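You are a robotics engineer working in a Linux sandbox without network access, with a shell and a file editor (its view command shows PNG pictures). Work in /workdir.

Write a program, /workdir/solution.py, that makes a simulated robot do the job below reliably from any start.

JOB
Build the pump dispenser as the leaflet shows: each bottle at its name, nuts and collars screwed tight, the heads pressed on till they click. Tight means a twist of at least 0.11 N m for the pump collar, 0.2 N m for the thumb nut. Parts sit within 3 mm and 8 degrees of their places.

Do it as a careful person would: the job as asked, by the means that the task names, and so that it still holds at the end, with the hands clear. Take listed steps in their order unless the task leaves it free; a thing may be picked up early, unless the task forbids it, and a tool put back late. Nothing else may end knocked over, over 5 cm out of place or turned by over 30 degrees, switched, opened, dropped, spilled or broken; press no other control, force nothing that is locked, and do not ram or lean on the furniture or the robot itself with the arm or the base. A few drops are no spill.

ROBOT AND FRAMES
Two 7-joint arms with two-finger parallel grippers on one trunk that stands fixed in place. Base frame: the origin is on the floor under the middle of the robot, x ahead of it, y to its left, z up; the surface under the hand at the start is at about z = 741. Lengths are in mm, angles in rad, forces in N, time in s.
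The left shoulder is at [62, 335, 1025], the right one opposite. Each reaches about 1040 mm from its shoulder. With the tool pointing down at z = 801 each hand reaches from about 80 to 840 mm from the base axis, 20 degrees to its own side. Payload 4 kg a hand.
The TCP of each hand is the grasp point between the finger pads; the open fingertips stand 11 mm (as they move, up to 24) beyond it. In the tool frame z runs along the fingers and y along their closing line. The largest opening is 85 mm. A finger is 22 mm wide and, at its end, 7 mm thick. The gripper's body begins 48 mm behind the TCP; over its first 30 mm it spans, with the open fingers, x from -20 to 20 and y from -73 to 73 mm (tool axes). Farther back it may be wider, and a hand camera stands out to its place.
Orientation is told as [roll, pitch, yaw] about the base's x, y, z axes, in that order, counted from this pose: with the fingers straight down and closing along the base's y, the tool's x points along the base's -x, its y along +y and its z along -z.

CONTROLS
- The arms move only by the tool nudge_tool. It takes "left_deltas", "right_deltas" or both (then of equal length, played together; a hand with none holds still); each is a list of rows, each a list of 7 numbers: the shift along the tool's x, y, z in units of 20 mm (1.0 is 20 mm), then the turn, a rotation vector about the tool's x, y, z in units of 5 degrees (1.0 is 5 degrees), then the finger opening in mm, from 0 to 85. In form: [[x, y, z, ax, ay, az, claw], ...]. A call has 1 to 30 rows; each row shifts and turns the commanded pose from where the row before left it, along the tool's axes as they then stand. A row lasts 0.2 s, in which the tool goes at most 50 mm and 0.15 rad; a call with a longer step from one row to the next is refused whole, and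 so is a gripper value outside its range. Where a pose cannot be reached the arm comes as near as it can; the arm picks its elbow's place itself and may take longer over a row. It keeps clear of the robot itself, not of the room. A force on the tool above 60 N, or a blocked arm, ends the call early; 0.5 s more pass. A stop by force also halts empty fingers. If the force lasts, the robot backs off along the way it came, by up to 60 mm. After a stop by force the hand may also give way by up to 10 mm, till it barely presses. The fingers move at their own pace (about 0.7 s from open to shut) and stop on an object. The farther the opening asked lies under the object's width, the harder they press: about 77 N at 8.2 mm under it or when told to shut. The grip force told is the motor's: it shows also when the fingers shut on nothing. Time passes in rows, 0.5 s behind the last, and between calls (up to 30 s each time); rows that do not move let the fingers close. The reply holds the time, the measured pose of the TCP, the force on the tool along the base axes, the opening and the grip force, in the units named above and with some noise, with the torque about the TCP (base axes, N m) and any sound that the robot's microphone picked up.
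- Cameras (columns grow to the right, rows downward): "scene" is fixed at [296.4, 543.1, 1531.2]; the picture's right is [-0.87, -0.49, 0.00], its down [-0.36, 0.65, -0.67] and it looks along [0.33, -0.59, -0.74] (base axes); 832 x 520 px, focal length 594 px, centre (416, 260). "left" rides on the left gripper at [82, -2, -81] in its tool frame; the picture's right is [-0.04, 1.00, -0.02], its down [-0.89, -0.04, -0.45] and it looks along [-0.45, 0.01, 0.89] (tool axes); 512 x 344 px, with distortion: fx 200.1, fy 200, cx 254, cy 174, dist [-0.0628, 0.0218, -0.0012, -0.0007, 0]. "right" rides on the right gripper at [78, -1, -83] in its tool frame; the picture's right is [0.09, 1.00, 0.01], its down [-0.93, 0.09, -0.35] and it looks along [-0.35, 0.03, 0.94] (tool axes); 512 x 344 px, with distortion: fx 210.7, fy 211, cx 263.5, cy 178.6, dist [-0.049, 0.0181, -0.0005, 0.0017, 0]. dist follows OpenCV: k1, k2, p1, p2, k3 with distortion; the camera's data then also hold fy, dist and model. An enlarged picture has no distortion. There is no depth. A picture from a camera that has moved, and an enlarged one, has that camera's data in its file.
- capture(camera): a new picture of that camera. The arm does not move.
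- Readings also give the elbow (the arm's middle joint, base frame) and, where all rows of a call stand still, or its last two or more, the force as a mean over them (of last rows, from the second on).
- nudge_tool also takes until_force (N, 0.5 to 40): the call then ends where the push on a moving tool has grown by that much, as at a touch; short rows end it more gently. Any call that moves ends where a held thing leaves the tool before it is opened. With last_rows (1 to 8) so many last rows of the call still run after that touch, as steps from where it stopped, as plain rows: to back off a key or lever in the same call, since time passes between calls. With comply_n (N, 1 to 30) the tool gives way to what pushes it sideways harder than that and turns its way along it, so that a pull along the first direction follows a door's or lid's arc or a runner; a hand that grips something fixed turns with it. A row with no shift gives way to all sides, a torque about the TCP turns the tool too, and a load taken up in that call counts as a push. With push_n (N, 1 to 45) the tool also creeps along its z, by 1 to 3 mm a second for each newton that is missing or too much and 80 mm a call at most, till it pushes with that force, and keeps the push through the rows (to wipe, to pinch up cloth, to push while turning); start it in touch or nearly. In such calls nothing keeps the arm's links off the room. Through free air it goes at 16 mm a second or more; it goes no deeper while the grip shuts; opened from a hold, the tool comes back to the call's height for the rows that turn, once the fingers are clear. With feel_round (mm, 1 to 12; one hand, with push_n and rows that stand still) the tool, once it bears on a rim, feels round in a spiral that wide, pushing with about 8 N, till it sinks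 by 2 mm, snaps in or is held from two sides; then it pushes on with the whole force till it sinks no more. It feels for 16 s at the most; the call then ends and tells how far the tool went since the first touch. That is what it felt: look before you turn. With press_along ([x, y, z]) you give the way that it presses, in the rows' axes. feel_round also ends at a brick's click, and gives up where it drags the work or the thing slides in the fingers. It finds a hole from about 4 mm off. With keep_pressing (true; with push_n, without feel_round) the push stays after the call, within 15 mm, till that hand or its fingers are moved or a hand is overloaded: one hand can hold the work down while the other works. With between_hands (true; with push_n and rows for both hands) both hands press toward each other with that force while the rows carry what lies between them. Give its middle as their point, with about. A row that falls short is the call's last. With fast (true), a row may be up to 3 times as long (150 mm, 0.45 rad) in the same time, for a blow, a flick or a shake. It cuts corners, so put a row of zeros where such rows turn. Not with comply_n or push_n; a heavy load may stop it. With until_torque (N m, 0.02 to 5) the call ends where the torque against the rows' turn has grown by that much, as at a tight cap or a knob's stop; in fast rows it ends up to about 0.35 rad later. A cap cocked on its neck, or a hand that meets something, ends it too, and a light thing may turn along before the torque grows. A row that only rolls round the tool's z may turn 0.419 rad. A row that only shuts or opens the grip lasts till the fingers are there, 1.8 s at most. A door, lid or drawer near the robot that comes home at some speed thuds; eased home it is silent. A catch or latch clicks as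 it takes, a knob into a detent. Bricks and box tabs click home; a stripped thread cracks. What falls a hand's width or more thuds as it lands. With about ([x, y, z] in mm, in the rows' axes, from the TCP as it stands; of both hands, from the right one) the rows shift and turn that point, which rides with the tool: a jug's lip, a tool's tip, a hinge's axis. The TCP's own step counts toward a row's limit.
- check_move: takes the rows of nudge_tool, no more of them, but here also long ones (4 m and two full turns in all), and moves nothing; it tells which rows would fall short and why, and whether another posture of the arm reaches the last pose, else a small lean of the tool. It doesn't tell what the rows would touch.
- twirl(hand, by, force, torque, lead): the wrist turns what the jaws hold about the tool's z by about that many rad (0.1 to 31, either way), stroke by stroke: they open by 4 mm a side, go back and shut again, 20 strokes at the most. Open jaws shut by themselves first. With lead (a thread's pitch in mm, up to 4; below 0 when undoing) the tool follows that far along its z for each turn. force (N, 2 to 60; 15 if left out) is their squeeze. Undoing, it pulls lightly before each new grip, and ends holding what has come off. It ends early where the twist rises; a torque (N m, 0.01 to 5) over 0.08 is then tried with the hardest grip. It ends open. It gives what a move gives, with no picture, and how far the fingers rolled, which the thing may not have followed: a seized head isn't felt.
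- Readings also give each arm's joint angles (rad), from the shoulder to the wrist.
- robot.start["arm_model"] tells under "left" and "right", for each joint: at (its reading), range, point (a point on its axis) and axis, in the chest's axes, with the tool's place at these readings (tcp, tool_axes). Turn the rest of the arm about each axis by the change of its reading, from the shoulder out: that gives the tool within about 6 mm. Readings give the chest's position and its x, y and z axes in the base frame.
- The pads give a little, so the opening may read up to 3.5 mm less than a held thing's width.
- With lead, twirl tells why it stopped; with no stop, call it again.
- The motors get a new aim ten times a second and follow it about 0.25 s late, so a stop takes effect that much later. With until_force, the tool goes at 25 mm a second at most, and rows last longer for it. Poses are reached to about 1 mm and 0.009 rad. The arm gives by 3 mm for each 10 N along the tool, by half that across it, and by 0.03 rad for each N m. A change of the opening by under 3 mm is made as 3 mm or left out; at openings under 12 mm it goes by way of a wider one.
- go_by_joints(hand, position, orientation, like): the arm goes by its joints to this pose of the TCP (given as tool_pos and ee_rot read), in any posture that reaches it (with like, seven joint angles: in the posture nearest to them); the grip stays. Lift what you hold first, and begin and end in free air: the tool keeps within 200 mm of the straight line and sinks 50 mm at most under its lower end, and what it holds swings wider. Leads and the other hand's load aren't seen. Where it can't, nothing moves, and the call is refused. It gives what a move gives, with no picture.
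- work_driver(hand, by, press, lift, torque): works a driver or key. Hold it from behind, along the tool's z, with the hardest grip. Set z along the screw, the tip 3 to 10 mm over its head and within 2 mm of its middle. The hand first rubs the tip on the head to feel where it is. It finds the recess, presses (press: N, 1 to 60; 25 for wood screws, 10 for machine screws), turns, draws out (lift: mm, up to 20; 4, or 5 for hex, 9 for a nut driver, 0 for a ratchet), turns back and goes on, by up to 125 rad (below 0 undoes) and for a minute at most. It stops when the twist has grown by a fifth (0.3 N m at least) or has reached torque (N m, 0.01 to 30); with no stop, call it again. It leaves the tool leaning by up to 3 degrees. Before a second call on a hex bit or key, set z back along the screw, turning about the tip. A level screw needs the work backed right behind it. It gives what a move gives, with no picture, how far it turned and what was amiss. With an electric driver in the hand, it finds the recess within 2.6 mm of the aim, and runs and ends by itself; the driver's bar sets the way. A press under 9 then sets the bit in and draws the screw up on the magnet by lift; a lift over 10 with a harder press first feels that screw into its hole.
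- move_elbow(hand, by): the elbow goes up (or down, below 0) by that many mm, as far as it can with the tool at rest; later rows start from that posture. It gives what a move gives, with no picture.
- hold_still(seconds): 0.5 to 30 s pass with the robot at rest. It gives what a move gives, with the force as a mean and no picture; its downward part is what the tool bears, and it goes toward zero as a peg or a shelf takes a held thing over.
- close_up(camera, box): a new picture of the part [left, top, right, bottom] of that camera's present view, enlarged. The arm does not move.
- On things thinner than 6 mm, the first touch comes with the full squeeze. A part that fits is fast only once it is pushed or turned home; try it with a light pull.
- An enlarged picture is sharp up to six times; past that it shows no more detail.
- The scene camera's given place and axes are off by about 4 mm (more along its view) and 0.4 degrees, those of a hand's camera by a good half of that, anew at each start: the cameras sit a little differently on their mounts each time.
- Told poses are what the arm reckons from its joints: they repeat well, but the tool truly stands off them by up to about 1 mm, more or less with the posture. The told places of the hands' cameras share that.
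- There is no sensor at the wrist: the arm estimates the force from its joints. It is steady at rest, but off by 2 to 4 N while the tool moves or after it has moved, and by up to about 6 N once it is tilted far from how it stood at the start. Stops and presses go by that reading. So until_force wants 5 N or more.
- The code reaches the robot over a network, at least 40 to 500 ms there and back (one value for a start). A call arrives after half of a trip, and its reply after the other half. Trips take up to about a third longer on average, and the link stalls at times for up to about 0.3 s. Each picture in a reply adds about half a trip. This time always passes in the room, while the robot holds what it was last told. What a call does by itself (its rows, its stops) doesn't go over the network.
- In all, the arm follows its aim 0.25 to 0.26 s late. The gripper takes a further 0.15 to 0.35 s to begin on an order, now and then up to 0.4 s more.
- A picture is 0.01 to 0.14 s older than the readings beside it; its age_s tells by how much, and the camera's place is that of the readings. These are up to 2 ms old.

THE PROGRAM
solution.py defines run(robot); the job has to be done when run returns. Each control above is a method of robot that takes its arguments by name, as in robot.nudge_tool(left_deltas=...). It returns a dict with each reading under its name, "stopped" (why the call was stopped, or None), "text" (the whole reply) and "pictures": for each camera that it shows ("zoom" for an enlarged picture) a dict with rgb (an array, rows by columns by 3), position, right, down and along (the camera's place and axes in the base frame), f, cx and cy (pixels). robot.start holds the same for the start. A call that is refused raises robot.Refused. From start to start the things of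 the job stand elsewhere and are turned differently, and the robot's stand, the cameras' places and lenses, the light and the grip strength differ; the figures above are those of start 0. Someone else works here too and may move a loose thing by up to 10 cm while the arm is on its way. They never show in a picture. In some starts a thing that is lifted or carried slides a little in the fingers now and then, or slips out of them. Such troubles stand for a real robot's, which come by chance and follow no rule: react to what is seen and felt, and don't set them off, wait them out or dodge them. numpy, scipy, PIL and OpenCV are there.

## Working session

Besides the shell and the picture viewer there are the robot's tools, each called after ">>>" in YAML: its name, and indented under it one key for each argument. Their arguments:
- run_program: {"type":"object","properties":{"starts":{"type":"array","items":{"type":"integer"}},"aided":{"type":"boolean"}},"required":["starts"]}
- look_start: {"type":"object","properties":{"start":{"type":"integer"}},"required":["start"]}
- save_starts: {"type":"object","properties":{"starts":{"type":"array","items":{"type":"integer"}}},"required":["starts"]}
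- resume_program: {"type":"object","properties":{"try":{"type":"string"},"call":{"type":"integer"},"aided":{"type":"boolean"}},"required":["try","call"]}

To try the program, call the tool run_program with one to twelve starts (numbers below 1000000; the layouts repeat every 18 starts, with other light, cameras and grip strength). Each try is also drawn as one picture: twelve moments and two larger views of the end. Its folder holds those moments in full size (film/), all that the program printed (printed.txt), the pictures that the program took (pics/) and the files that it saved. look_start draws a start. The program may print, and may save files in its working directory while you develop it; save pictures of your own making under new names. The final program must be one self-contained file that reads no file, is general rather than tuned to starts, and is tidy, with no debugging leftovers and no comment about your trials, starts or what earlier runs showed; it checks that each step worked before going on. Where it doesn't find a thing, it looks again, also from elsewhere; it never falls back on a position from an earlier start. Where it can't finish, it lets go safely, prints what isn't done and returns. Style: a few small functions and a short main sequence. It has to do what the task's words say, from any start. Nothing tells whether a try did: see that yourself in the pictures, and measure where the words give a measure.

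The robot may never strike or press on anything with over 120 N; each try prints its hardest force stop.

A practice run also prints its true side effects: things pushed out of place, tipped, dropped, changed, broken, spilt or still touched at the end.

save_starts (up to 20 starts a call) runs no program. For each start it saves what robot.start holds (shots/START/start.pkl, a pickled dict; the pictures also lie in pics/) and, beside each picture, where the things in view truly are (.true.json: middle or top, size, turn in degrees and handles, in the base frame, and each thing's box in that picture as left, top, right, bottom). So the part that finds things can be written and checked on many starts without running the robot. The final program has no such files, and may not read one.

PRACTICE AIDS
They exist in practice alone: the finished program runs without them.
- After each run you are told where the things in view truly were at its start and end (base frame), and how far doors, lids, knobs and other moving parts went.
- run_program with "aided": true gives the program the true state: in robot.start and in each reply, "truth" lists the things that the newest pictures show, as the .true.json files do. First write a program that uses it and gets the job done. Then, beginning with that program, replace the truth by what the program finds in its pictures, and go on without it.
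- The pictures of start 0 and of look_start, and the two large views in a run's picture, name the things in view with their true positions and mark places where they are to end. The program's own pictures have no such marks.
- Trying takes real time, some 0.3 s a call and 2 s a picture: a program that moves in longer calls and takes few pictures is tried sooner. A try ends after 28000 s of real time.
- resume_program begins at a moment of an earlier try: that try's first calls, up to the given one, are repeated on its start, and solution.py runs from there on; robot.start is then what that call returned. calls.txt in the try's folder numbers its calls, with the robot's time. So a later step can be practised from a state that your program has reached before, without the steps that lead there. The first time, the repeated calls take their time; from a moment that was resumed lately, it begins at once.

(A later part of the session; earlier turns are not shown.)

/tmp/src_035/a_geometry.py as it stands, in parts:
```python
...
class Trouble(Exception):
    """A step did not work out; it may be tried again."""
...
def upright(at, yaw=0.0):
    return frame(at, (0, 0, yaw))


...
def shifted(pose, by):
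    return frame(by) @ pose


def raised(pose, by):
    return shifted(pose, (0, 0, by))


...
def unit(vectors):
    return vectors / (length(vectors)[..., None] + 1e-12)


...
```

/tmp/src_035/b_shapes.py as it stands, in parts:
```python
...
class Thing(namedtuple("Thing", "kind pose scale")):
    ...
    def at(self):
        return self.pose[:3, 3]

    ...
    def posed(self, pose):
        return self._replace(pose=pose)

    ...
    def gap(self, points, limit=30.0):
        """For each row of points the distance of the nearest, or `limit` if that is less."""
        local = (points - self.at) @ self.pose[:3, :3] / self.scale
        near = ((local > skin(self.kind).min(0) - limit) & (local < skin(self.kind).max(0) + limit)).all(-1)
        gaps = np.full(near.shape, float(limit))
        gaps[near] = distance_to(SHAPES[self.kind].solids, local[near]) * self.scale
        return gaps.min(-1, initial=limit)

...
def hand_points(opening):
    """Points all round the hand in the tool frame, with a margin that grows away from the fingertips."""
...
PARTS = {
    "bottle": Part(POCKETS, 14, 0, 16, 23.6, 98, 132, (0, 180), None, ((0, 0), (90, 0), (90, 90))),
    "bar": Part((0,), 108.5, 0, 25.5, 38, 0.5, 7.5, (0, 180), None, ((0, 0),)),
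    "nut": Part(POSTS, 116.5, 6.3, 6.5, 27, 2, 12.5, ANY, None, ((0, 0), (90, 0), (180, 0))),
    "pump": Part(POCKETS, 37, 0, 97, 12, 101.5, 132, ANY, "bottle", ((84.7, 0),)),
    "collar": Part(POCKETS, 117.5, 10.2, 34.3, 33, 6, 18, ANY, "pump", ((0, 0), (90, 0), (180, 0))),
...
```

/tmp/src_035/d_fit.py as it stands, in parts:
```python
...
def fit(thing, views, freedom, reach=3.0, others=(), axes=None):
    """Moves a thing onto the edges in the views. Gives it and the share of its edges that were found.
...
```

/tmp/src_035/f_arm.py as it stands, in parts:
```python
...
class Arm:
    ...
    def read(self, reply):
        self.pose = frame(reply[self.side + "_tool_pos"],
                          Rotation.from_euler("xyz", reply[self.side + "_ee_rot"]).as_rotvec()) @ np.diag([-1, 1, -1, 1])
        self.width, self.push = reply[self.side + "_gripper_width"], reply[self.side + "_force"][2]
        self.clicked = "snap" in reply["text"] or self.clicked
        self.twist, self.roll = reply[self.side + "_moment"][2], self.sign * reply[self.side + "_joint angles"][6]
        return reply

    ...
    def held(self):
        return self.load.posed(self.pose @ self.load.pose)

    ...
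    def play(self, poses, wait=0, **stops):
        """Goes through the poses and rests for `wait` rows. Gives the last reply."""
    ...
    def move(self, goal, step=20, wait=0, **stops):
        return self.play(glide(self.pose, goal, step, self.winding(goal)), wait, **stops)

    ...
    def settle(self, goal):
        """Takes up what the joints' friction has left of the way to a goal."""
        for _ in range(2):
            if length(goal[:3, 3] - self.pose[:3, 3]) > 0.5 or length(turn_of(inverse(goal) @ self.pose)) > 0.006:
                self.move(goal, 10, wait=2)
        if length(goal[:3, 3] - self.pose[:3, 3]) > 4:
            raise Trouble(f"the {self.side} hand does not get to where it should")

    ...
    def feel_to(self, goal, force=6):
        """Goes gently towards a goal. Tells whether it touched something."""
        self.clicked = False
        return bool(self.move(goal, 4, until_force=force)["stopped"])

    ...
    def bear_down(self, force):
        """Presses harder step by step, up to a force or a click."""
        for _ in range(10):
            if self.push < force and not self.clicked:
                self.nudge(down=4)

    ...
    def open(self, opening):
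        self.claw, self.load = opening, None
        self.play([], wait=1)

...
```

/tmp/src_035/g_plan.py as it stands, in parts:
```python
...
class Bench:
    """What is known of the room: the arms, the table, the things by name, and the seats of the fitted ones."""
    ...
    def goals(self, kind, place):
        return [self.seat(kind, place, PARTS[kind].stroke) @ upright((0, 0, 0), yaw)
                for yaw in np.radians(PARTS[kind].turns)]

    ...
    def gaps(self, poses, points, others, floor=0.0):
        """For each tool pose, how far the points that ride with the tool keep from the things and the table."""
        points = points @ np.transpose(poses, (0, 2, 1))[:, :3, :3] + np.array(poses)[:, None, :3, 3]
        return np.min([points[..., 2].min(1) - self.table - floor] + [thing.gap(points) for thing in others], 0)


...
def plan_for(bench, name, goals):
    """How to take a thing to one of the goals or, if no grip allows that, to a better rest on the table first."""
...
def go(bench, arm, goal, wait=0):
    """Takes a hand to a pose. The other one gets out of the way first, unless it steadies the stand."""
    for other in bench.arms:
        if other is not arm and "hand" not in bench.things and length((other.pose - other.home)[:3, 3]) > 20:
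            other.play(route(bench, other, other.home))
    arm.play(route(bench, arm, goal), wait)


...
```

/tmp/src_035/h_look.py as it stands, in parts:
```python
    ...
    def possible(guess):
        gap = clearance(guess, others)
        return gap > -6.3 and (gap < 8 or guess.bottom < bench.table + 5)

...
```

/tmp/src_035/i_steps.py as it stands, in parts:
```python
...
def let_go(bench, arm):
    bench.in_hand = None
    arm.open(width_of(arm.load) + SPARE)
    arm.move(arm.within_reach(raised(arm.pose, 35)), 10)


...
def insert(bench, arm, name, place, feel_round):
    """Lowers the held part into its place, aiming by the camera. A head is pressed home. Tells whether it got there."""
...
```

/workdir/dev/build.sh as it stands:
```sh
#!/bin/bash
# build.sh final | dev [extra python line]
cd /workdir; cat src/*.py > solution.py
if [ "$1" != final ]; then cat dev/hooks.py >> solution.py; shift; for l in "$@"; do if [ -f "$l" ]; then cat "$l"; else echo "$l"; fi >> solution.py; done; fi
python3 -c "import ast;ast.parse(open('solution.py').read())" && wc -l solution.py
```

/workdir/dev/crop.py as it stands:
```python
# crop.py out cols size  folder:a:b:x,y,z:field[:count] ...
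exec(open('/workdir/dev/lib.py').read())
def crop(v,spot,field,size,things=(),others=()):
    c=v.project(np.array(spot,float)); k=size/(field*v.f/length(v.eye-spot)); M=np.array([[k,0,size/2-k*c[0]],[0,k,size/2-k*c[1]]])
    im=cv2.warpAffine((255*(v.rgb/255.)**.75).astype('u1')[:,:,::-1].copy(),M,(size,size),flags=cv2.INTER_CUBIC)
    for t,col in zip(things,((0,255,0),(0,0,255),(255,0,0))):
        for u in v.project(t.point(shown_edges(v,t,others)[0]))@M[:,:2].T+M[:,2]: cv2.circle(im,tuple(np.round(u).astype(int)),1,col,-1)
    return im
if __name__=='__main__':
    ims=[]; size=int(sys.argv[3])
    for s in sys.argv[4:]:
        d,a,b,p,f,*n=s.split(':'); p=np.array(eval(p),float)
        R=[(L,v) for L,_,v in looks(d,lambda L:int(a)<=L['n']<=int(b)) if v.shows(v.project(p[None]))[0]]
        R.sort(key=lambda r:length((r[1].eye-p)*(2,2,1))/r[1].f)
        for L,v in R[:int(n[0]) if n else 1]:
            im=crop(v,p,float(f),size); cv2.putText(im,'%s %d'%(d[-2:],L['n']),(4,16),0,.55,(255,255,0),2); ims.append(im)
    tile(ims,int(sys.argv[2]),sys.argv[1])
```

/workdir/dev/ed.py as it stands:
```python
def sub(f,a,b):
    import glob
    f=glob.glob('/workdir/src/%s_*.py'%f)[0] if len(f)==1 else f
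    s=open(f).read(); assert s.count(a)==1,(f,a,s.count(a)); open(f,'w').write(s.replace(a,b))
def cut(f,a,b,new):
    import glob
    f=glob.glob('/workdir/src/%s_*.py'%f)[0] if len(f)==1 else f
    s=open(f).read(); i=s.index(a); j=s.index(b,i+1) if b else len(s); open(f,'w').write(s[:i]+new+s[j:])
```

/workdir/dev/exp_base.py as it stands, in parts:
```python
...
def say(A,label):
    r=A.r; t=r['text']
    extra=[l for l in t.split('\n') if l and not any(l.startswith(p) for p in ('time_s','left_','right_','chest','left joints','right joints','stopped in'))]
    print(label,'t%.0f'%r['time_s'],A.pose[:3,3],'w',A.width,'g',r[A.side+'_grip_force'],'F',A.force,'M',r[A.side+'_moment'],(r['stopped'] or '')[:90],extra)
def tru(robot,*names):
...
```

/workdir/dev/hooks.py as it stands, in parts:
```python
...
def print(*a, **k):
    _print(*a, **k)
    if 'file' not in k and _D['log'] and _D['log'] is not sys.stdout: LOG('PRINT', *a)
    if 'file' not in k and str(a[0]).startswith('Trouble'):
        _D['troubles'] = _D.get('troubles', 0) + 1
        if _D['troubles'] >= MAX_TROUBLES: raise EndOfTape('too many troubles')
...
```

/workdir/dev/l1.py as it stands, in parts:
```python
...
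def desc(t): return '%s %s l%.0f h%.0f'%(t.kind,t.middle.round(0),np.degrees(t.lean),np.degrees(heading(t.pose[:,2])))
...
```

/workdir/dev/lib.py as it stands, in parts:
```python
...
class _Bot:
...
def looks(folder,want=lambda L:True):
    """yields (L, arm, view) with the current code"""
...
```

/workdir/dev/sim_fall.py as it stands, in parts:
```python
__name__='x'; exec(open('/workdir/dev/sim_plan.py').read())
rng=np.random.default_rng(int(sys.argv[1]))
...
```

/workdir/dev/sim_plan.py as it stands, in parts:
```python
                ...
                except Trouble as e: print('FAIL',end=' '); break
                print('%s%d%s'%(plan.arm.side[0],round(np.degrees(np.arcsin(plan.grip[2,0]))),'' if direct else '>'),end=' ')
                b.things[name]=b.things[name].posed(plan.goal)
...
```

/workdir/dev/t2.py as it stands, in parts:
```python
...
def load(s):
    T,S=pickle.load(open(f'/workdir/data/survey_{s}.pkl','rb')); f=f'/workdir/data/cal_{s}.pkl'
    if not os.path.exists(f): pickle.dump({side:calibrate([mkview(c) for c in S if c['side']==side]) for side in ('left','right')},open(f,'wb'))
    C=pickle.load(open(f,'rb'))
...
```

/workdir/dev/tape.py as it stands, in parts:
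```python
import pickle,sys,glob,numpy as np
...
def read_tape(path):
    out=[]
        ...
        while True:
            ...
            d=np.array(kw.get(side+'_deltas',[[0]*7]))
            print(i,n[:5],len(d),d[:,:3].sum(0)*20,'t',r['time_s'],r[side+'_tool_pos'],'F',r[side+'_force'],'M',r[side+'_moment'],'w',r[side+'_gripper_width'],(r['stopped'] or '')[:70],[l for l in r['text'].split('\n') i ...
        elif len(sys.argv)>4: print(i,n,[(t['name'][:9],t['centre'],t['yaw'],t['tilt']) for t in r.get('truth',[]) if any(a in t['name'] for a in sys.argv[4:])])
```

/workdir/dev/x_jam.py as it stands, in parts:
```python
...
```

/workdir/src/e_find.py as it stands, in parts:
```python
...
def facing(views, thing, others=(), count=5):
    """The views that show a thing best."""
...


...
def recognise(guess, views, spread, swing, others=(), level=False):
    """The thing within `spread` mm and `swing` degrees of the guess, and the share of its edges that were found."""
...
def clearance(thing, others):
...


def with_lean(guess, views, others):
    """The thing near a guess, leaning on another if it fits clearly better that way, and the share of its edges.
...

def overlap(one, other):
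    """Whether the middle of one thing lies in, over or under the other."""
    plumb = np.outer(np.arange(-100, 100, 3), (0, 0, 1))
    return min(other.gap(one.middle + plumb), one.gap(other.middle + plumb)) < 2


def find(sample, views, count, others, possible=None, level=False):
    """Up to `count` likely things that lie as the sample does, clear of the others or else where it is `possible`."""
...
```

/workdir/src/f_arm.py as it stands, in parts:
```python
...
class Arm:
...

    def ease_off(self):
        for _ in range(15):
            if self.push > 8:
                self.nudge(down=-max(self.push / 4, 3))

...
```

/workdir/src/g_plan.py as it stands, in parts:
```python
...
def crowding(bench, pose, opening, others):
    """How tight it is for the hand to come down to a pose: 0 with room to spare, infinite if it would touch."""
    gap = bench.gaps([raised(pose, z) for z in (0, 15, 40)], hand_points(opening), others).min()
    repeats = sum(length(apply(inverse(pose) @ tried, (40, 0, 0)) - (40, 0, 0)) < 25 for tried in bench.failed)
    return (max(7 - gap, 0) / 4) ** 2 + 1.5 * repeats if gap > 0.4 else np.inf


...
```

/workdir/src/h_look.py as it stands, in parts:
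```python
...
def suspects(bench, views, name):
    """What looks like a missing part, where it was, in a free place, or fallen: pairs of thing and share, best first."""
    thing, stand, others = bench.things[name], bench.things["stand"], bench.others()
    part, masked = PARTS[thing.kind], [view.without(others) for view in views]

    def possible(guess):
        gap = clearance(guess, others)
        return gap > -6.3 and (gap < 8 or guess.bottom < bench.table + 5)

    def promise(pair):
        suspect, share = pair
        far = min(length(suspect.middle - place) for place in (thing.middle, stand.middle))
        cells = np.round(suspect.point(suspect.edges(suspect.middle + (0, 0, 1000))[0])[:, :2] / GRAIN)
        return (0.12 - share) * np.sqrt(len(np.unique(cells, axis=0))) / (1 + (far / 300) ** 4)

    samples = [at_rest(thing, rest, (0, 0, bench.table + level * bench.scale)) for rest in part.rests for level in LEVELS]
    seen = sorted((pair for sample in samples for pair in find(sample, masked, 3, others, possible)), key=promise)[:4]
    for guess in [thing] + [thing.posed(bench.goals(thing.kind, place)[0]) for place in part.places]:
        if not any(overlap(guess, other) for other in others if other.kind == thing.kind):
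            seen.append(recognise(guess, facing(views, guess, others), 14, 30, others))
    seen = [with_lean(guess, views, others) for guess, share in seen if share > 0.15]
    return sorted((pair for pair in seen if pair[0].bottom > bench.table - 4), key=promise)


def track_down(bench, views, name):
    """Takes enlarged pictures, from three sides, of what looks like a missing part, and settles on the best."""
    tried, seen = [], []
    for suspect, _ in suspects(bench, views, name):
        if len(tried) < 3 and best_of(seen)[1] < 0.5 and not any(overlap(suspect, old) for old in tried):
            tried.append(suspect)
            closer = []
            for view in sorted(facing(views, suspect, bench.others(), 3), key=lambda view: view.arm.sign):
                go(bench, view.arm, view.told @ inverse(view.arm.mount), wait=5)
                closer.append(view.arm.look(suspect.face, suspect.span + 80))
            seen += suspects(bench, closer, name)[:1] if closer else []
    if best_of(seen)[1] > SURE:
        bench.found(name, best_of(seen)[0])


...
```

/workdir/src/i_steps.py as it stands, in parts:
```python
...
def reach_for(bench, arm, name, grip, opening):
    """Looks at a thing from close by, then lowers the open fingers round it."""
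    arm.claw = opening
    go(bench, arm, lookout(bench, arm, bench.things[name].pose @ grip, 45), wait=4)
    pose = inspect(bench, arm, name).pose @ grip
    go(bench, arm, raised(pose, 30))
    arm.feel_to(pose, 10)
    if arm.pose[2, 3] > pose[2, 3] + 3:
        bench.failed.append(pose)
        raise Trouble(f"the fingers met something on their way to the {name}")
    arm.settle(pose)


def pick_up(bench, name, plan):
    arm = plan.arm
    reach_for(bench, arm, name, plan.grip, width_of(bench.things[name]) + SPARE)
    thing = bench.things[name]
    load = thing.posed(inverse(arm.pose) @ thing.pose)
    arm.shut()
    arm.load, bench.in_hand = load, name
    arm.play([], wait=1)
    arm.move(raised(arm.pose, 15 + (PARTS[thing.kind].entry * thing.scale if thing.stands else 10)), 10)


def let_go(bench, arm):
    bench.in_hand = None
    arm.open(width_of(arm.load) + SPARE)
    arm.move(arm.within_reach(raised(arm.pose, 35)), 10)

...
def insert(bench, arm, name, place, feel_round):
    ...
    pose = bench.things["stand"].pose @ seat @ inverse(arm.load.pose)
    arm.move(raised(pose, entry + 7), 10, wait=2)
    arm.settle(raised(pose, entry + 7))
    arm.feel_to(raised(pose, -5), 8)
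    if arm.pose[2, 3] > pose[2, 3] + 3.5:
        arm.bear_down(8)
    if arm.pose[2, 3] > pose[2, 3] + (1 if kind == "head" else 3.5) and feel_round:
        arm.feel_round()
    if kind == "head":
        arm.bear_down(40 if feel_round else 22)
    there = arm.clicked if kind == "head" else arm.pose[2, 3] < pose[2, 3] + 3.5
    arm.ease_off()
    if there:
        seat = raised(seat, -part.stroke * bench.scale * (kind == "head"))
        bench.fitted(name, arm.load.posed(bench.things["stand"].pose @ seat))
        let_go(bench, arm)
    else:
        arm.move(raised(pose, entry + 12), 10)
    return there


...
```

```bash
cd /workdir; cat runs/035_start14/log.txt | cut -c1-420; python3 - <<'E'
import sys; sys.path.insert(0,'/workdir/dev')
from tape import *
for d,ns in (('034_start14',(490,492)),('034_start17',(570,611,631)),('029_start4',(504,527,548,573))):
    T=read_tape('runs/%s/tape.pkl'%d)
    for i in ns: print(d,i,[(t['name'][:9],t['foot_top_z']) for t in T[i][2]['truth'] if ('head' in t['name'] or 'dip' in t['name']) and t['centre'][2]>800][:5], [r[k] for r in [x[2] for x in T[:i] if 'left_tool_pos' in x[2]][-1:] for k in ('left_tool_pos','right_tool_pos') if r[k][0]>500])
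E
```

```text
   0    0.0 start [645.9, -51.2, 905.6] [0.005, 0.017, -2.529] [-3.0, -2.2, 25.5] [0.0, -0.01, 0.02] 21.1
   1 1418.7 ('down', 4) [646.2, -51.2, 905.5] [0.005, 0.019, -2.527] [-5.4, -2.6, 30.5] [-0.03, 0.07, 0.02] 21.1
   2 1419.8 ('down', 4) [646.3, -51.1, 905.5] [0.005, 0.021, -2.527] [-6.7, -3.3, 34.2] [-0.06, 0.07, 0.01] 21.1
   3 1421.0    ! nudge_tool None ['heard: snap']
   3 1421.0 ('down', 4) [646.4, -51.2, 902.2] [0.005, 0.023, -2.527] [-5.6, -2.4, 35.1] [-0.21, 0.16, 0.05] 21.1
   4 1422.2 ('down', 4) [646.5, -51.2, 902.2] [0.005, 0.025, -2.527] [-7.0, -3.2, 40.6] [-0.26, 0.28, 0.05] 21.1
   5 1422.2 [('shampoo refill bottle', [645.0, -52.0, 801.0], 1, [745.0, 858.0]), ('dip tube pump', [645.0, -51.0, 824.0], 1, [765.0, 883.0]), ('pump collar', [645.0, -52.0, 853.0], 1, [843.0, 863.0]), ('pump head', [635.0, -52.0, 883.0], 3, [874.0, 891.0])]
   5 1422.2 END real 13
034_start14 490 [('dip tube ', [766.0, 883.0]), ('dip tube ', [766.0, 883.0]), ('dip tube ', [766.0, 883.0]), ('pump head', [895.0, 911.0])] [[617.2, -70.6, 922.2]]
034_start14 492 [('dip tube ', [766.0, 883.0]), ('dip tube ', [766.0, 883.0]), ('dip tube ', [766.0, 883.0]), ('pump head', [895.0, 911.0])] [[617.2, -70.6, 922.2]]
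034_start17 570 [('dip tube ', [782.0, 899.0]), ('dip tube ', [782.0, 899.0]), ('dip tube ', [782.0, 899.0]), ('pump head', [911.0, 926.0])] [[639.3, 140.0, 935.7]]
034_start17 611 [('dip tube ', [782.0, 899.0]), ('dip tube ', [782.0, 899.0]), ('dip tube ', [782.0, 899.0]), ('pump head', [891.0, 906.0]), ('pump head', [912.0, 928.0])] [[630.8, 87.4, 937.7]]
034_start17 631 [('dip tube ', [782.0, 899.0]), ('dip tube ', [782.0, 899.0]), ('dip tube ', [782.0, 899.0]), ('pump head', [910.0, 925.0]), ('pump head', [891.0, 906.0])] [[617.3, 17.3, 938.3]]
029_start4 504 [('dip tube ', [784.0, 916.0]), ('dip tube ', [784.0, 916.0]), ('dip tube ', [784.0, 916.0]), ('pump head', [931.0, 948.0])] [[653.3, 44.9, 957.8]]
029_start4 527 [('dip tube ', [784.0, 916.0]), ('dip tube ', [784.0, 916.0]), ('dip tube ', [784.0, 916.0]), ('pump head', [929.0, 946.0]), ('pump head', [908.0, 925.0])] [[642.7, -42.3, 956.6]]
029_start4 548 [('dip tube ', [784.0, 916.0]), ('dip tube ', [784.0, 916.0]), ('dip tube ', [784.0, 916.0]), ('pump head', [926.0, 947.0]), ('pump head', [908.0, 925.0])] [[642.4, -40.9, 954.6]]
029_start4 573 [('dip tube ', [784.0, 916.0]), ('dip tube ', [784.0, 916.0]), ('dip tube ', [784.0, 916.0]), ('pump head', [908.0, 927.0]), ('pump head', [908.0, 925.0])] [[640.2, -97.2, 954.5]]
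```

```bash
cd /workdir && dev/build.sh dev dev/x_jam.py "PLAN=[('down',-4),('down',-4),('turn',(0,0,4)),('turn',(0,0,-8)),('turn',(0,0,4)),('down',4),('turn',(0,0,4)),('turn',(0,0,-8)),('turn',(0,0,4)),('down',4),('turn',(0,0,4)),('turn',(0,0,-8)),('turn',(0,0,4))]"
```

```text
1754 solution.py
```

>>> resume_program:
  try: "034_start14"
  call: 502
  aided: true

```text
start 14: the program ran to its end; ended at 1431 s after 14 calls; force stops 0; side effects: pd head0 is still touched; picture: runs/036_start14/film.png
truly, at the start (base frame, mm): dispenser stand middle [738.0, -151.0, 793.0], turned -102.0 degrees; shampoo refill bottle middle [788.0, 33.0, 788.0], turned -79.0 degrees; dip tube pump middle [780.0, -434.0, 802.0], turned -149.0 degrees; conditioner refill bottle middle [834.0, 139.0, 788.0], turned -91.0 degrees; dip tube pump middle [749.0, -467.0, 802.0], turned -121.0 degrees; body wash refill bottle middle [709.0, 240.0, 788.0], turned -112.0 degrees; dip tube pump middle [718.0, -499.0, 802.0], turned -35.0 degrees; locking bar middle [557.0, 123.0, 748.0], turned -96.0 degrees; pump collar middle [696.0, 170.0, 742.0], turned -123.0 degrees; pump head middle [609.0, -162.0, 740.0], turned -101.0 degrees; pump collar middle [630.0, -373.0, 742.0], turned -95.0 degrees; pump head middle [598.0, -215.0, 740.0], turned -100.0 degrees; pump collar middle [665.0, -463.0, 742.0], turned -84.0 degrees; pump head middle [683.0, -341.0, 740.0], turned -81.0 degrees; thumb nut middle [703.0, 90.0, 739.0], turned -112.0 degrees; thumb nut middle [613.0, -466.0, 739.0], turned -101.0 degrees
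truly, at the end (base frame, mm): dispenser stand middle [648.0, -109.0, 793.0], turned -85.0 degrees; shampoo refill bottle middle [644.0, -52.0, 801.0], turned -85.0 degrees; dip tube pump middle [645.0, -51.0, 824.0], turned -128.0 degrees; conditioner refill bottle middle [649.0, -108.0, 802.0], turned -85.0 degrees; dip tube pump middle [648.0, -109.0, 825.0], turned -89.0 degrees; body wash refill bottle middle [653.0, -165.0, 802.0], turned -85.0 degrees; dip tube pump middle [654.0, -165.0, 825.0], turned -22.0 degrees; locking bar middle [648.0, -109.0, 839.0], turned -85.0 degrees; pump collar middle [645.0, -52.0, 853.0], turned -36.0 degrees; pump head middle [634.0, -52.0, 883.0], turned -87.0 degrees; pump collar middle [649.0, -108.0, 853.0], turned 37.0 degrees; pump head middle [595.0, -215.0, 740.0], turned -99.0 degrees; pump collar middle [653.0, -165.0, 853.0], turned 48.0 degrees; pump head middle [683.0, -341.0, 740.0], turned -81.0 degrees; thumb nut middle [639.0, 0.0, 849.0], turned -40.0 degrees; thumb nut middle [658.0, -218.0, 849.0], turned 5.0 degrees
```

```bash
cd /workdir; cat $(ls -d runs/* | tail -1)/log.txt | cut -c1-330
```

```text
   0    0.0 start [645.9, -51.2, 905.6] [0.005, 0.017, -2.529] [-3.0, -2.2, 25.5] [0.0, -0.01, 0.02] 21.1
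   1 1418.8 ('down', -4) [646.0, -51.4, 905.7] [0.003, 0.017, -2.527] [-2.0, -0.9, 20.1] [0.03, -0.08, -0.01] 21.1
   2 1420.0 ('down', -4) [645.5, -51.7, 905.7] [0.004, 0.014, -2.527] [-1.1, -0.5, 15.2] [0.08, -0.14, 0.04] 21.1
   3 1421.0 ('turn', (0, 0, 4)) [645.9, -51.3, 905.7] [0.002, 0.009, -2.599] [-1.4, -0.4, 16.0] [-0.23, 0.04, 0.05] 21.1
   4 1422.0 ('turn', (0, 0, -8)) [646.2, -51.5, 905.7] [0.002, 0.007, -2.461] [-2.8, -0.5, 15.5] [-0.13, -0.2, -0.1] 21.1
   5 1423.0 ('turn', (0, 0, 4)) [645.9, -51.5, 905.7] [0.002, 0.01, -2.525] [-2.4, -0.7, 16.7] [-0.07, -0.24, -0.04] 21.1
   6 1424.1 ('down', 4) [645.8, -51.5, 905.6] [0.002, 0.012, -2.527] [-2.2, -1.1, 22.0] [-0.09, -0.24, -0.1] 21.1
   7 1425.1 ('turn', (0, 0, 4)) [645.7, -51.4, 904.4] [0.0, 0.012, -2.597] [-0.8, 0.3, 18.8] [-0.11, 0.05, -0.15] 21.1
   8 1426.1    ! nudge_tool None ['heard: snap']
   8 1426.1 ('turn', (0, 0, -8)) [645.7, -51.8, 902.9] [0.002, 0.013, -2.461] [-1.6, -0.6, 16.5] [0.0, -0.09, -0.01] 21.1
   9 1427.1 ('turn', (0, 0, 4)) [645.9, -51.5, 902.9] [0.0, 0.01, -2.522] [-1.4, -1.0, 18.0] [-0.05, 0.0, -0.06] 21.1
  10 1428.0 ('down', 4) [645.9, -51.3, 902.8] [0.002, 0.014, -2.524] [-2.1, -1.6, 22.8] [-0.01, 0.03, -0.14] 21.1
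  11 1429.0 ('turn', (0, 0, 4)) [646.5, -51.7, 902.7] [0.0, 0.016, -2.594] [-1.3, -0.2, 22.4] [-0.14, 0.05, -0.03] 21.1
  12 1430.0 ('turn', (0, 0, -8)) [646.4, -51.5, 902.3] [0.005, 0.016, -2.461] [-3.0, -2.2, 22.0] [0.02, -0.1, -0.04] 21.1
  13 1431.0 ('turn', (0, 0, 4)) [646.2, -51.3, 902.3] [0.003, 0.014, -2.527] [-3.0, -2.1, 21.2] [0.06, -0.19, 0.04] 21.1
  14 1431.0 [('shampoo refill bottle', [644.0, -52.0, 801.0], 1, [745.0, 858.0]), ('dip tube pump', [645.0, -51.0, 824.0], 1, [765.0, 883.0]), ('pump collar', [645.0, -52.0, 853.0], 1, [843.0, 863.0]), ('pump head', [634.0, -52.0, 883.0], 2, [874.0, 891.0])]
  14 1431.0 END real 35
```

```bash
cd /workdir
python3 - <<'E'
import sys,glob; sys.path.insert(0,'/workdir/dev')
from tape import *
for f in sorted(glob.glob('runs/0{29,3}*/tape.pkl'.replace('{29,3}','[23][9024]'))):
    T=read_tape(f); v=[]
    for i,(n,kw,r) in enumerate(T):
        for s in('left','right'):
            if isinstance(r,dict) and s+'_deltas' in kw and r[s+'_grip_force']>50 and r[s+'_gripper_width']>5: v.append((r[s+'_force'][2],i))
    print(f,sorted(v)[:5])
E
cat > /tmp/p.py <<'E'
__name__='x'; exec(open('/workdir/dev/crop.py').read())
d='034_start14'
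L,a,v=list(looks(d,lambda L:L['n']==571))[0]
tape=read_tape(f'/workdir/runs/{d}/tape.pkl'); bench=Bench(_Bot(tape)); bench.things=L['things']; bench.table=L['table']; bench.seats=L['seats']; bench.missing=L['missing']; bench.scale=bench.things['stand'].scale; bench.bar_rest=np.array([557,123,740])
print(bench.missing, {n:t.at.round() for n,t in bench.things.items() if n[:2] in('he','st','ba','cr')})
plan,_=plan_for(bench,'head 1',bench.goals('head',-60)); pose=bench.things['head 1'].pose@plan.grip; print(pose,a.pose)
for n,t in bench.things.items():
    g=bench.gaps([raised(pose,z) for z in range(0,200,15)],hand_points(37),[t])
    if g.min()<15: print(n,g.round())
E
python3 /tmp/p.py; python3 dev/crop.py /tmp/a.png 4 330 034_start14:515:552:684,-481,742:150:4 034_start14:559:565:527,-46,741:100:3 034_start14:568:568:597,-313,742:100
```

```text
runs/029_start1/tape.pkl [(-2.2, 115), (-2.2, 286), (-2.2, 403), (-2.0, 121), (-2.0, 659)]
runs/029_start4/tape.pkl [(-6.6, 48), (-4.1, 49), (-3.8, 304), (-3.6, 290), (-3.5, 283)]
runs/030_start5/tape.pkl [(-6.5, 49), (-3.7, 48), (-3.2, 270), (-2.5, 309), (-2.5, 332)]
runs/030_start7/tape.pkl [(-2.0, 282), (-1.9, 283), (-1.7, 286), (-1.4, 94), (-1.4, 95)]
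runs/032_start6/tape.pkl []
runs/032_start9/tape.pkl [(-4.3, 49), (-2.4, 133), (-2.3, 127), (-2.0, 407), (-1.4, 270)]
runs/034_start14/tape.pkl [(-16.6, 511), (-12.7, 508), (-11.6, 507), (-5.4, 69), (-4.8, 68)]
runs/034_start17/tape.pkl [(-3.4, 208), (-2.9, 207), (-2.8, 202), (-2.4, 497), (-2.3, 221)]
set() {'stand': array([ 556., -161.,  732.]), 'bar 1': array([ 556., -161.,  834.]), 'head 1': array([ 597., -314.,  732.]), 'head 2': array([526., -39., 740.]), 'head 3': array([ 694., -339.,  732.]), 'cradle': array([572., 128., 732.])}
[[   0.9    0.1   -0.4  603.9]
 [   0.1   -1.    -0.  -313. ]
 [  -0.4   -0.    -0.9  760.2]
 [   0.     0.     0.     1. ]] [[   0.9    0.1   -0.4  572.1]
 [   0.1   -1.    -0.  -316.2]
 [  -0.4   -0.    -0.9  894.6]
 [   0.     0.     0.     1. ]]
stand [ 3.  7. 15. 15. 16. 17. 17. 20. 23. 30. 30. 30. 30. 30.]
leaflet [ 3. 18. 30. 30. 30. 30. 30. 30. 30. 30. 30. 30. 30. 30.]
bottle 1 [ 3. 18. 30. 30. 30. 30. 30. 30. 30. 30. 30. 30. 30. 30.]
bottle 2 [ 3. 18. 30. 30. 30. 30. 30. 30. 30. 30. 30. 30. 30. 30.]
bottle 3 [ 3.  9. 12. 24. 28. 30. 30. 30. 30. 30. 30. 30. 30. 30.]
bar 1 [ 3. 11.  7.  6.  2.  6.  6.  7. 18. 30. 30. 30. 30. 30.]
nut 1 [ 3. 18. 30. 30. 30. 30. 30. 30. 30. 30. 30. 30. 30. 30.]
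nut 2 [ 3. 13. 14. 13.  9.  8. 13. 10. 13. 25. 30. 30. 30. 30.]
pump 1 [ 3. 18. 30. 30. 30. 30. 30. 30. 30. 30. 30. 30. 30. 30.]
pump 2 [ 3. 18. 30. 30. 30. 30. 30. 30. 30. 30. 30. 30. 30. 30.]
pump 3 [ 3. 18. 28. 25. 27. 30. 30. 30. 30. 30. 30. 30. 30. 30.]
collar 1 [ 3. 18. 30. 30. 30. 30. 30. 30. 30. 30. 30. 30. 30. 30.]
collar 2 [ 3. 18. 30. 30. 30. 30. 30. 30. 30. 30. 30. 30. 30. 30.]
collar 3 [ 3. 18. 20. 20. 21. 29. 30. 30. 30. 30. 30. 30. 30. 30.]
head 1 [ 3. 11. 21. 30. 30. 30. 30. 30. 30. 30. 30. 30. 30. 30.]
head 2 [ 3. 18. 30. 30. 30. 30. 30. 30. 30. 30. 30. 30. 30. 30.]
head 3 [ 3. 18. 30. 30. 30. 30. 30. 30. 30. 30. 30. 30. 30. 30.]
rack [ 3. 18. 30. 30. 30. 30. 30. 30. 30. 30. 30. 30. 30. 30.]
cradle [ 3. 18. 30. 30. 30. 30. 30. 30. 30. 30. 30. 30. 30. 30.]
```

View /tmp/a.png

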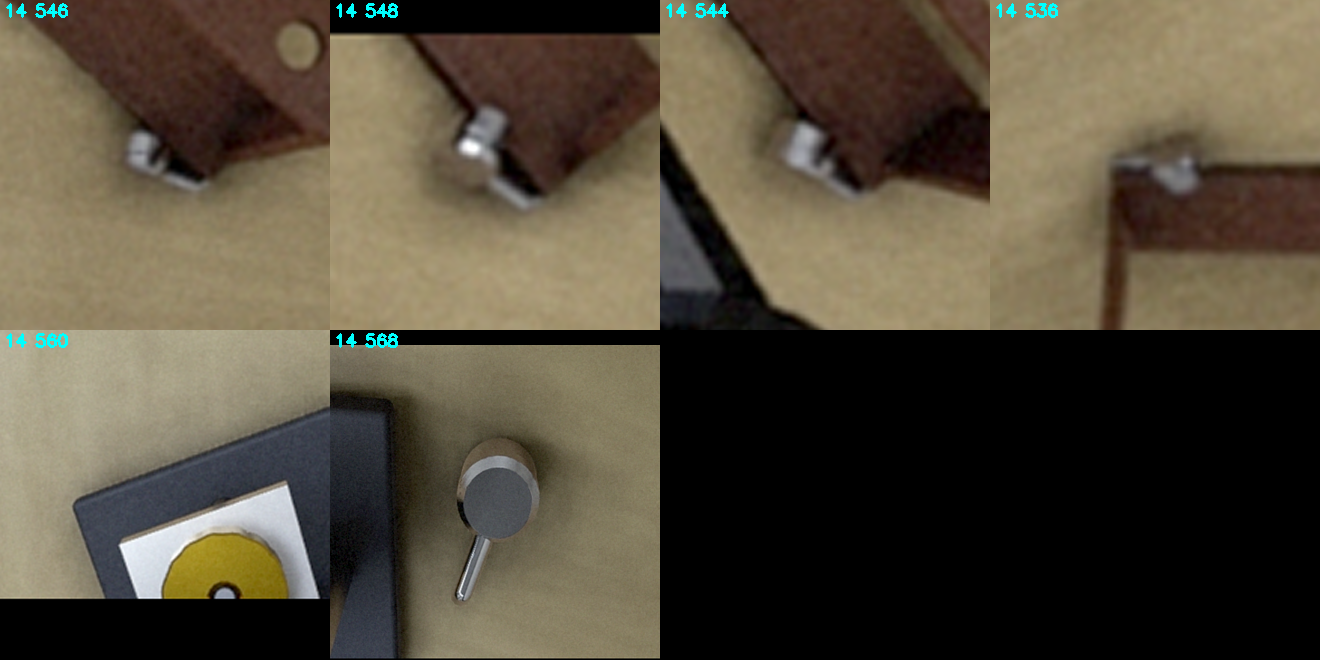

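```bash
cd /workdir && python3 - <<'E'
exec(open('/workdir/dev/ed.py').read())
sub('h','return gap > -6.3 and (gap < 8 or guess.bottom < bench.table + 5)','return gap > -5.8 * bench.scale and guess.bottom > bench.table - 4 and (gap < 8 or guess.bottom < bench.table + 5)')
cut('h','''    seen = sorted((pair for sample in samples''','def track_down','''    fallen = sorted((pair for sample in samples for pair in find(sample, masked, 3, others, possible)), key=promise)
    seen = [with_lean(guess, views, others) for guess, share in fallen[:4] if share > 0.15]
    seen = [(suspect, share - max(likeness_beside(suspect, views, others) - 0.25, 0))
            for suspect, share in seen if possible(suspect)]
    for guess in [thing] + [thing.posed(bench.goals(thing.kind, place)[0]) for place in part.places]:
        if not any(overlap(guess, other) for other in others if other.kind == thing.kind):
            guess, share = recognise(guess, facing(views, guess, others), 14, 30, others)
            seen += [with_lean(guess, views, others)] if share > 0.15 else []
    return sorted(seen, key=promise)


''')
sub('e','def overlap(one, other):','''def likeness_beside(thing, views, others):
    """How well a thing would fit next to itself, as it does if it is only a stretch of some long edge."""
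    ways = unit(thing.pose[:3, :3].T * (1, 1, 0))[abs(thing.pose[2, :3]) < 0.7] * 0.7 * thing.span
    return max(fit(thing.posed(shifted(thing.pose, way)), facing(views, thing, others), (1, 1, 0, 0, 0, 2, 0), 1, others)[1]
               for way in (*ways, *-ways))


def overlap(one, other):''')
sub('g','''    gap = bench.gaps([raised(pose, z) for z in (0, 15, 40)], hand_points(opening), others).min()
''','''    gap = bench.gaps([raised(pose, z) for z in (0, 15, 40)], hand_points(opening), others).min()
    if gap < 0.4 or bench.gaps([raised(pose, z) for z in range(55, 140, 15)], hand_points(opening), others).min() < 4:
        return np.inf
''')
sub('g',' + 1.5 * repeats if gap > 0.4 else np.inf',' + 1.5 * repeats')
sub('i','''    go(bench, arm, raised(pose, 30))
    arm.feel_to(pose, 10)
    if arm.pose[2, 3] > pose[2, 3] + 3:
        bench.failed.append(pose)
        raise Trouble(f"the fingers met something on their way to the {name}")
    arm.settle(pose)
''','''    bench.failed.append(pose)
    go(bench, arm, raised(pose, 30))
    arm.feel_to(pose, 10)
    if arm.pose[2, 3] > pose[2, 3] + 3:
        raise Trouble(f"the fingers met something on their way to the {name}")
    arm.settle(pose)
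    bench.failed.pop()


def lift(bench, arm, height):
    """Lifts the load. If it sticks fast, it is left where it is."""
    start = arm.pose
    arm.move(raised(start, 14), 7)
    if arm.push < -8:
        arm.move(start, 5)
        bench.missing.add(bench.in_hand)
        let_go(bench, arm)
        raise Trouble("the part sticks fast")
    arm.move(raised(start, height), 10)
''')
sub('i','''    arm.move(raised(arm.pose, 15 + (PARTS[thing.kind].entry * thing.scale if thing.stands else 10)), 10)
''','''    lift(bench, arm, 15 + (PARTS[thing.kind].entry * thing.scale if thing.stands else 10))
''')
sub('i','''    if kind == "head":
        arm.bear_down(40 if feel_round else 22)
''','''    for force in (14, 22, 30, 38) if kind == "head" else ():
        if force < 25 or feel_round or arm.pose[2, 3] < pose[2, 3] + 0.5:
            arm.bear_down(force)
            arm.wiggle()
''')
sub('i','''        arm.move(raised(pose, entry + 12), 10)
''','''        lift(bench, arm, entry + 14)
''')
sub('f','''    def ease_off(self):''','''    def wiggle(self):
        """Turns the load to and fro, so that it does not jam, unless it has clicked home."""
        if not self.clicked:
            at = self.held.at
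            self.play([upright(at, turn) @ shifted(self.pose, -at) for turn in (0.07, 0.07, 0, -0.07, -0.07, 0) * 2], 1)

    def ease_off(self):''')
E
(python3 dev/l1.py /tmp/a.png "034_start14:515:552:head 1" "034_start14:559:565:head 2:z"  "032_start6:1234:1240:head 2:z" > /tmp/o1 2>&1 & python3 dev/l1.py /tmp/b.png "032_start6:517:523:collar 1:z" "032_start6:1049:1054:head 2:z" "032_start9:228:234:pump 1:z" > /tmp/o2 2>&1; wait); cat /tmp/o1 /tmp/o2 | cut -c1-260;  grep -E "TRACK_DOWN|TRUTH dip" runs/032_start[69]/log.txt | grep pump | sed -E 's/  */ /g; s/runs.032_start//; s/.log.txt//' | cut -c1-90
```

```text
== 034_start14:515:552:head 1 18
stand moved [-91.4 -51.1   0. ] cradle 1.00 {'head 2', 'head 1'} 6s
head [ 597. -313.  739.] l0 h-99 0.57 | head [ 597. -313.  739.] l0 h0 0.54 | head [558.  25. 740.] l85 h81 0.34 | head [555. -96. 889.] l180 h76 0.10 | 49s
== 034_start14:559:565:head 2:z 3
head [531. -45. 755.] l94 h95 0.18 | head [555. -41. 762.] l95 h94 0.17 | 32s
== 032_start6:1234:1240:head 2:z 3
47s
Traceback (most recent call last):
  File "/workdir/dev/l1.py", line 15, in <module>
    vs=facing(views,r[0][0],bench.others(),3); t,s=r[0]
                    ~^^^
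IndexError: list index out of range
== 032_start6:517:523:collar 1:z 3
collar [ 466. -170.  750.] l89 h111 0.70 | collar [ 469. -169.  748.] l90 h110 0.57 | collar [ 467. -172.  743.] l0 h0 0.34 | collar [ 467. -170.  743.] l180 h0 0.31 | 8s
== 032_start6:1049:1054:head 2:z 3
head [ 618. -256.  740.] l180 h52 0.62 | head [ 618. -256.  740.] l180 h52 0.62 | head [ 635. -261.  745.] l86 h53 0.29 | 34s
== 032_start9:228:234:pump 1:z 3
pump [ 713. -326.  824.] l0 h0 0.75 | pump [ 795. -369.  755.] l86 h-35 0.15 | 14s
6: 238 483.9 TRACK_DOWN pump 1
6: 281 618.9 TRUTH dip tube pump [586.0, -51.0, 747.0] yaw -121.0 tilt 94
6: 316 686.2 TRACK_DOWN pump 2
6: 436 981.7 TRACK_DOWN pump 3
9: 227 446.2 TRACK_DOWN pump 1
9: 296 616.0 TRUTH dip tube pump [797.0, 85.0, 756.0] yaw 56.0 tilt 85
9: 335 693.5 TRACK_DOWN pump 1
9: 390 856.9 TRACK_DOWN pump 2
9: 416 961.0 TRUTH dip tube pump [757.0, -151.0, 756.0] yaw 26.0 tilt 85
9: 451 1028.2 TRACK_DOWN pump 2
9: 475 1125.0 TRUTH dip tube pump [775.0, -264.0, 756.0] yaw -24.0 tilt 85
9: 510 1192.2 TRACK_DOWN pump 3
```

```bash
cd /workdir && sed -i 's/^    vs=facing/    if not r: continue\n    vs=facing/' dev/l1.py; (python3 dev/l1.py /tmp/a.png "032_start9:298:335:pump 1" "032_start9:336:342:pump 1:z"  "032_start9:414:451:pump 2" > /tmp/o1 2>&1 & python3 dev/l1.py /tmp/b.png "032_start9:452:457:pump 2:z" "032_start9:473:510:pump 3" "032_start6:317:323:pump 2:z" > /tmp/o2 2>&1; wait); cat /tmp/o1 /tmp/o2 | cut -c1-200
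python3 - <<'E'
s=open('/workdir/dev/sim_plan.py').read()
s=s.replace("                print('%s%d%s'","                if not plan: print('NONE',end=' '); break\n                print('%s%d%s'")
open('/workdir/dev/sim_plan.py','w').write(s)
E
(python3 dev/sim_plan.py 0 1 2 3 4 5 6 7 8 > /tmp/o1 2>&1 & python3 dev/sim_plan.py 9 10 11 12 13 14 15 16 17 > /tmp/o2 2>&1; wait); cat /tmp/o1 /tmp/o2 | sed -E 's/\([lr][0-9,]*\) //g' | cut -c1-200
```

```text
== 032_start9:298:335:pump 1 18
stand moved [ 0.7 -0.6  0. ] cradle 1.00 {'pump 1'} 6s
pump [ 662. -103.  850.] l11 h-20 0.15 | pump [665. -41. 849.] l0 h0 0.14 | pump [669.  18. 849.] l0 h0 0.13 | pump [ 719. -319.  825.] l12 h-119 0.12 | 45s
== 032_start9:336:342:pump 1:z 3
pump [797.  86. 755.] l84 h-84 0.70 | pump [715. -33. 765.] l77 h-85 0.34 | 19s
== 032_start9:414:451:pump 2 18
stand moved [-0.3 -0.3  0. ] cradle 1.00 {'pump 2'} 6s
pump [ 757. -150.  755.] l86 h-59 0.67 | pump [ 757. -150.  755.] l85 h-59 0.64 | pump [ 757. -150.  755.] l85 h-59 0.63 | pump [ 757. -150.  755.] l85 h-59 0.63 | 28s
== 032_start9:452:457:pump 2:z 3
pump [ 757. -150.  757.] l84 h-59 0.67 | pump [ 757. -151.  757.] l86 h-59 0.67 | pump [ 757. -151.  756.] l86 h-59 0.67 | pump [668. -43. 854.] l9 h-126 0.29 | 16s
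== 032_start9:473:510:pump 3 18
stand moved [0.3 0.1 0. ] cradle 1.00 {'pump 3'} 7s
pump [ 775. -264.  756.] l86 h-125 0.82 | pump [ 775. -264.  756.] l86 h-125 0.81 | pump [ 775. -264.  756.] l86 h-125 0.81 | pump [ 775. -264.  756.] l86 h-125 0.81 | 43s
== 032_start6:317:323:pump 2:z 3
pump [588. -52. 748.] l94 h143 0.66 | pump [588. -52. 748.] l94 h143 0.66 | pump [588. -52. 748.] l94 h143 0.67 | pump [588. -52. 748.] l94 h143 0.67 | 21s
0 over 38 move [-40.   0.] 15 gap 30 | bottle l7 l7 l15 | bar r7 | nut l0 r15 | pump r15 r15 r7 | collar l7 l7 r15 | head l-7 r7 r0 t 9
1 over 22 move [-36.   0.] 0 gap 30 | bottle l15 l15 l22 | bar l7 | nut l0 r7 | pump r15 r15 r15 | collar r7 r7 r7 | head l7 l15 r7 t 12
2 over 46 move [-36.   8.] 24 gap 12 | bottle l15 l7 l15 | bar r0 | nut l0 r0 | pump r7 r7 r7 | collar l7 r15 r15 | head l0 r0 r0 t 12
3 over 60 move [-48.  24.] 21 gap -6 | bottle l7 l15 l22 | bar r0 | nut l0 r0 | pump r15 r15 r15 | collar l15 r7 r15 | head NONE r0 r0 t 14
4 over 11 move [-28.   8.] -6 gap 10 | bottle l7 l15 l15 | bar r7 | nut l22 r15 | pump r15 r15 r15 | collar r30 r7 r0 | head l7 r7 r0 t 6
5 over 62 move [-48.  32.] 18 gap 30 | bottle l38 l15 l30 | bar r-7 | nut l0 r15 | pump r15 r7 r7 | collar l7 r0 r0 | head r0 r0 r-15 t 9
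6 over 81 move [-64.  32.] 24 gap -2 | bottle l22 l15 l15 | bar r7 | nut l22 r0 | pump r15 r15 r15 | collar l22 r22 r0 | head l7 r0 r0 t 10
7 over 42 move [-36.  16.] 18 gap 20 | bottle l15 l15 l7 | bar r0 | nut l0 r0 | pump r15 r8 r7 | collar l7 l22 r0 | head r0 r0 r0 t 13
8 over 9 move [-12.   8.] 6 gap 13 | bottle l22 l7 l15 | bar r0 | nut l7 r0 | pump r15 r15 r7 | collar r7 r7 r0 | head l7 l7 r0 t 11
9 over 12 move [-12.   8.] 9 gap 30 | bottle l7 l7 l15 | bar r0 | nut l7 r0 | pump r15 r7 r7 | collar l7 l15 r0 | head r15> l7 r0 r0 t 9
10 over 33 move [-40.   8.] 6 gap 22 | bottle l7 l15 l7 | bar r7 | nut l0 r0 | pump r15 r7 r7 | collar r15 r7 r15 | head l-7 l15 r0 t 12
11 over 24 move [-24.  -8.] -12 gap 24 | bottle l7 l0 l7 | bar l0 | nut l0 r0 | pump r22 r15 r15 | collar r30 r15 r7 | head l7 l7 r7 t 9
12 over 31 move [-28. -24.] -9 gap 23 | bottle l0 l7 l7 | bar r15 | nut l7 r0 | pump r30 r22 r22 | collar l7 r15 r7 | head l7 l7 r7 t 12
13 over 3 move [-12.   8.] -3 gap 30 | bottle l7 l7 l7 | bar r15 | nut l7 r7 | pump r22 r15 r15 | collar l7 r15 r7 | head l7 r15 r7 t 10
14 over 105 move [-88.  48.] 24 gap -6 | bottle l15 l22 l22 | bar r0 | nut l0 r7 | pump r15 r7 r7 | collar l7 r0 r15 | head NONE l22 r0 t 22
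15 over 90 move [-84.  16.] 24 gap 19 | bottle l22 l7 l22 | bar r0 | nut l0 r-7 | pump r7 r7 r7 | collar l15 l22 r7 | head r0 r15 r7 t 17
16 over 66 move [-80. -24.] 24 gap 8 | bottle l7 l22 l15 | bar l15 | nut l0 r0 | pump r7 r8 r7 | collar l30 r-38 r15 | head l7 r0 r0 t 14
17 over 52 move [-40. -24.] -21 gap 29 | bottle l0 l0 l0 | bar l-7 | nut l0 r0 | pump r30 r30 r30 | collar l0 l7 r7 | head l0 r0> l0 r7 t 16
```

```bash
cd /workdir && grep -E "^ *(335|34[12]) .*suspects" runs/032_start9/log.txt | cut -c1-250; cat > /tmp/p.py <<'E'
s=open('/workdir/dev/l1.py').read().replace("ims=[]","""ims=[]
_wl=with_lean
def with_lean(g,v,o):
    r=_wl(g,v,o); print(desc(g),'->',desc(r[0]),'%.2f'%r[1],'clear %.1f bottom %.1f'%(clearance(r[0],o),r[0].bottom-bench.table),[n for n,t in bench.things.items() if t.gap(r[0].surface)<0]); return r
""",1); exec(s)
E
python3 /tmp/p.py /tmp/a.png "032_start9:298:335:pump 1"
```

```text
 335  693.5    suspects 34s pump@[797.3  85.2 755.3] y-83.4 l86.1 0.64 | pump@[797.3  85.5 755.3] y-83.4 l85.5 0.63 | pump@[797.3  85.5 755.3] y-83.4 l85.5 0.62 |
 342  740.8    suspects 19s pump@[797.3  86.6 755.1] y-83.7 l83.9 0.69 | pump@[797.2  85.8 756. ] y-83.7 l84.2 0.63 | pump@[714.5 -29.9 775.9] y-87.3 l78.9 0.46 |
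== 032_start9:298:335:pump 1 18
stand moved [ 0.7 -0.6  0. ] cradle 1.00 {'pump 1'} 6s
pump [797.  86. 757.] l86 h-83 -> pump [797.  85. 755.] l86 h-83 0.63 clear -6.0 bottom -0.7 ['collar 2']
pump [797.  85. 755.] l86 h-83 -> pump [797.  85. 755.] l86 h-83 0.62 clear -6.0 bottom -0.6 ['collar 2']
pump [797.  86. 757.] l85 h-84 -> pump [797.  85. 755.] l86 h-83 0.64 clear -6.0 bottom -1.1 ['collar 2']
pump [554.  22. 755.] l89 h2 -> pump [554.  21. 752.] l94 h1 0.28 clear 4.6 bottom -9.0 []
pump [ 713. -329.  824.] l0 h0 -> pump [ 719. -319.  825.] l12 h-119 0.12 clear -2.7 bottom 15.1 ['pump 1', 'rack']
pump [669.  18. 849.] l0 h0 -> pump [669.  18. 849.] l0 h0 0.13 clear -19.5 bottom 38.2 ['bottle 1', 'bar 1']
pump [664. -41. 849.] l0 h0 -> pump [665. -41. 849.] l0 h0 0.14 clear -19.1 bottom 38.2 ['bottle 2', 'bar 1']
pump [ 668. -108.  849.] l0 h0 -> pump [ 662. -103.  850.] l11 h-20 0.15 clear -13.0 bottom 39.3 ['bottle 3', 'bar 1']
pump [ 662. -103.  850.] l11 h-20 0.15 | pump [665. -41. 849.] l0 h0 0.14 | pump [669.  18. 849.] l0 h0 0.13 | pump [ 719. -319.  825.] l12 h-119 0.12 | 43s
```

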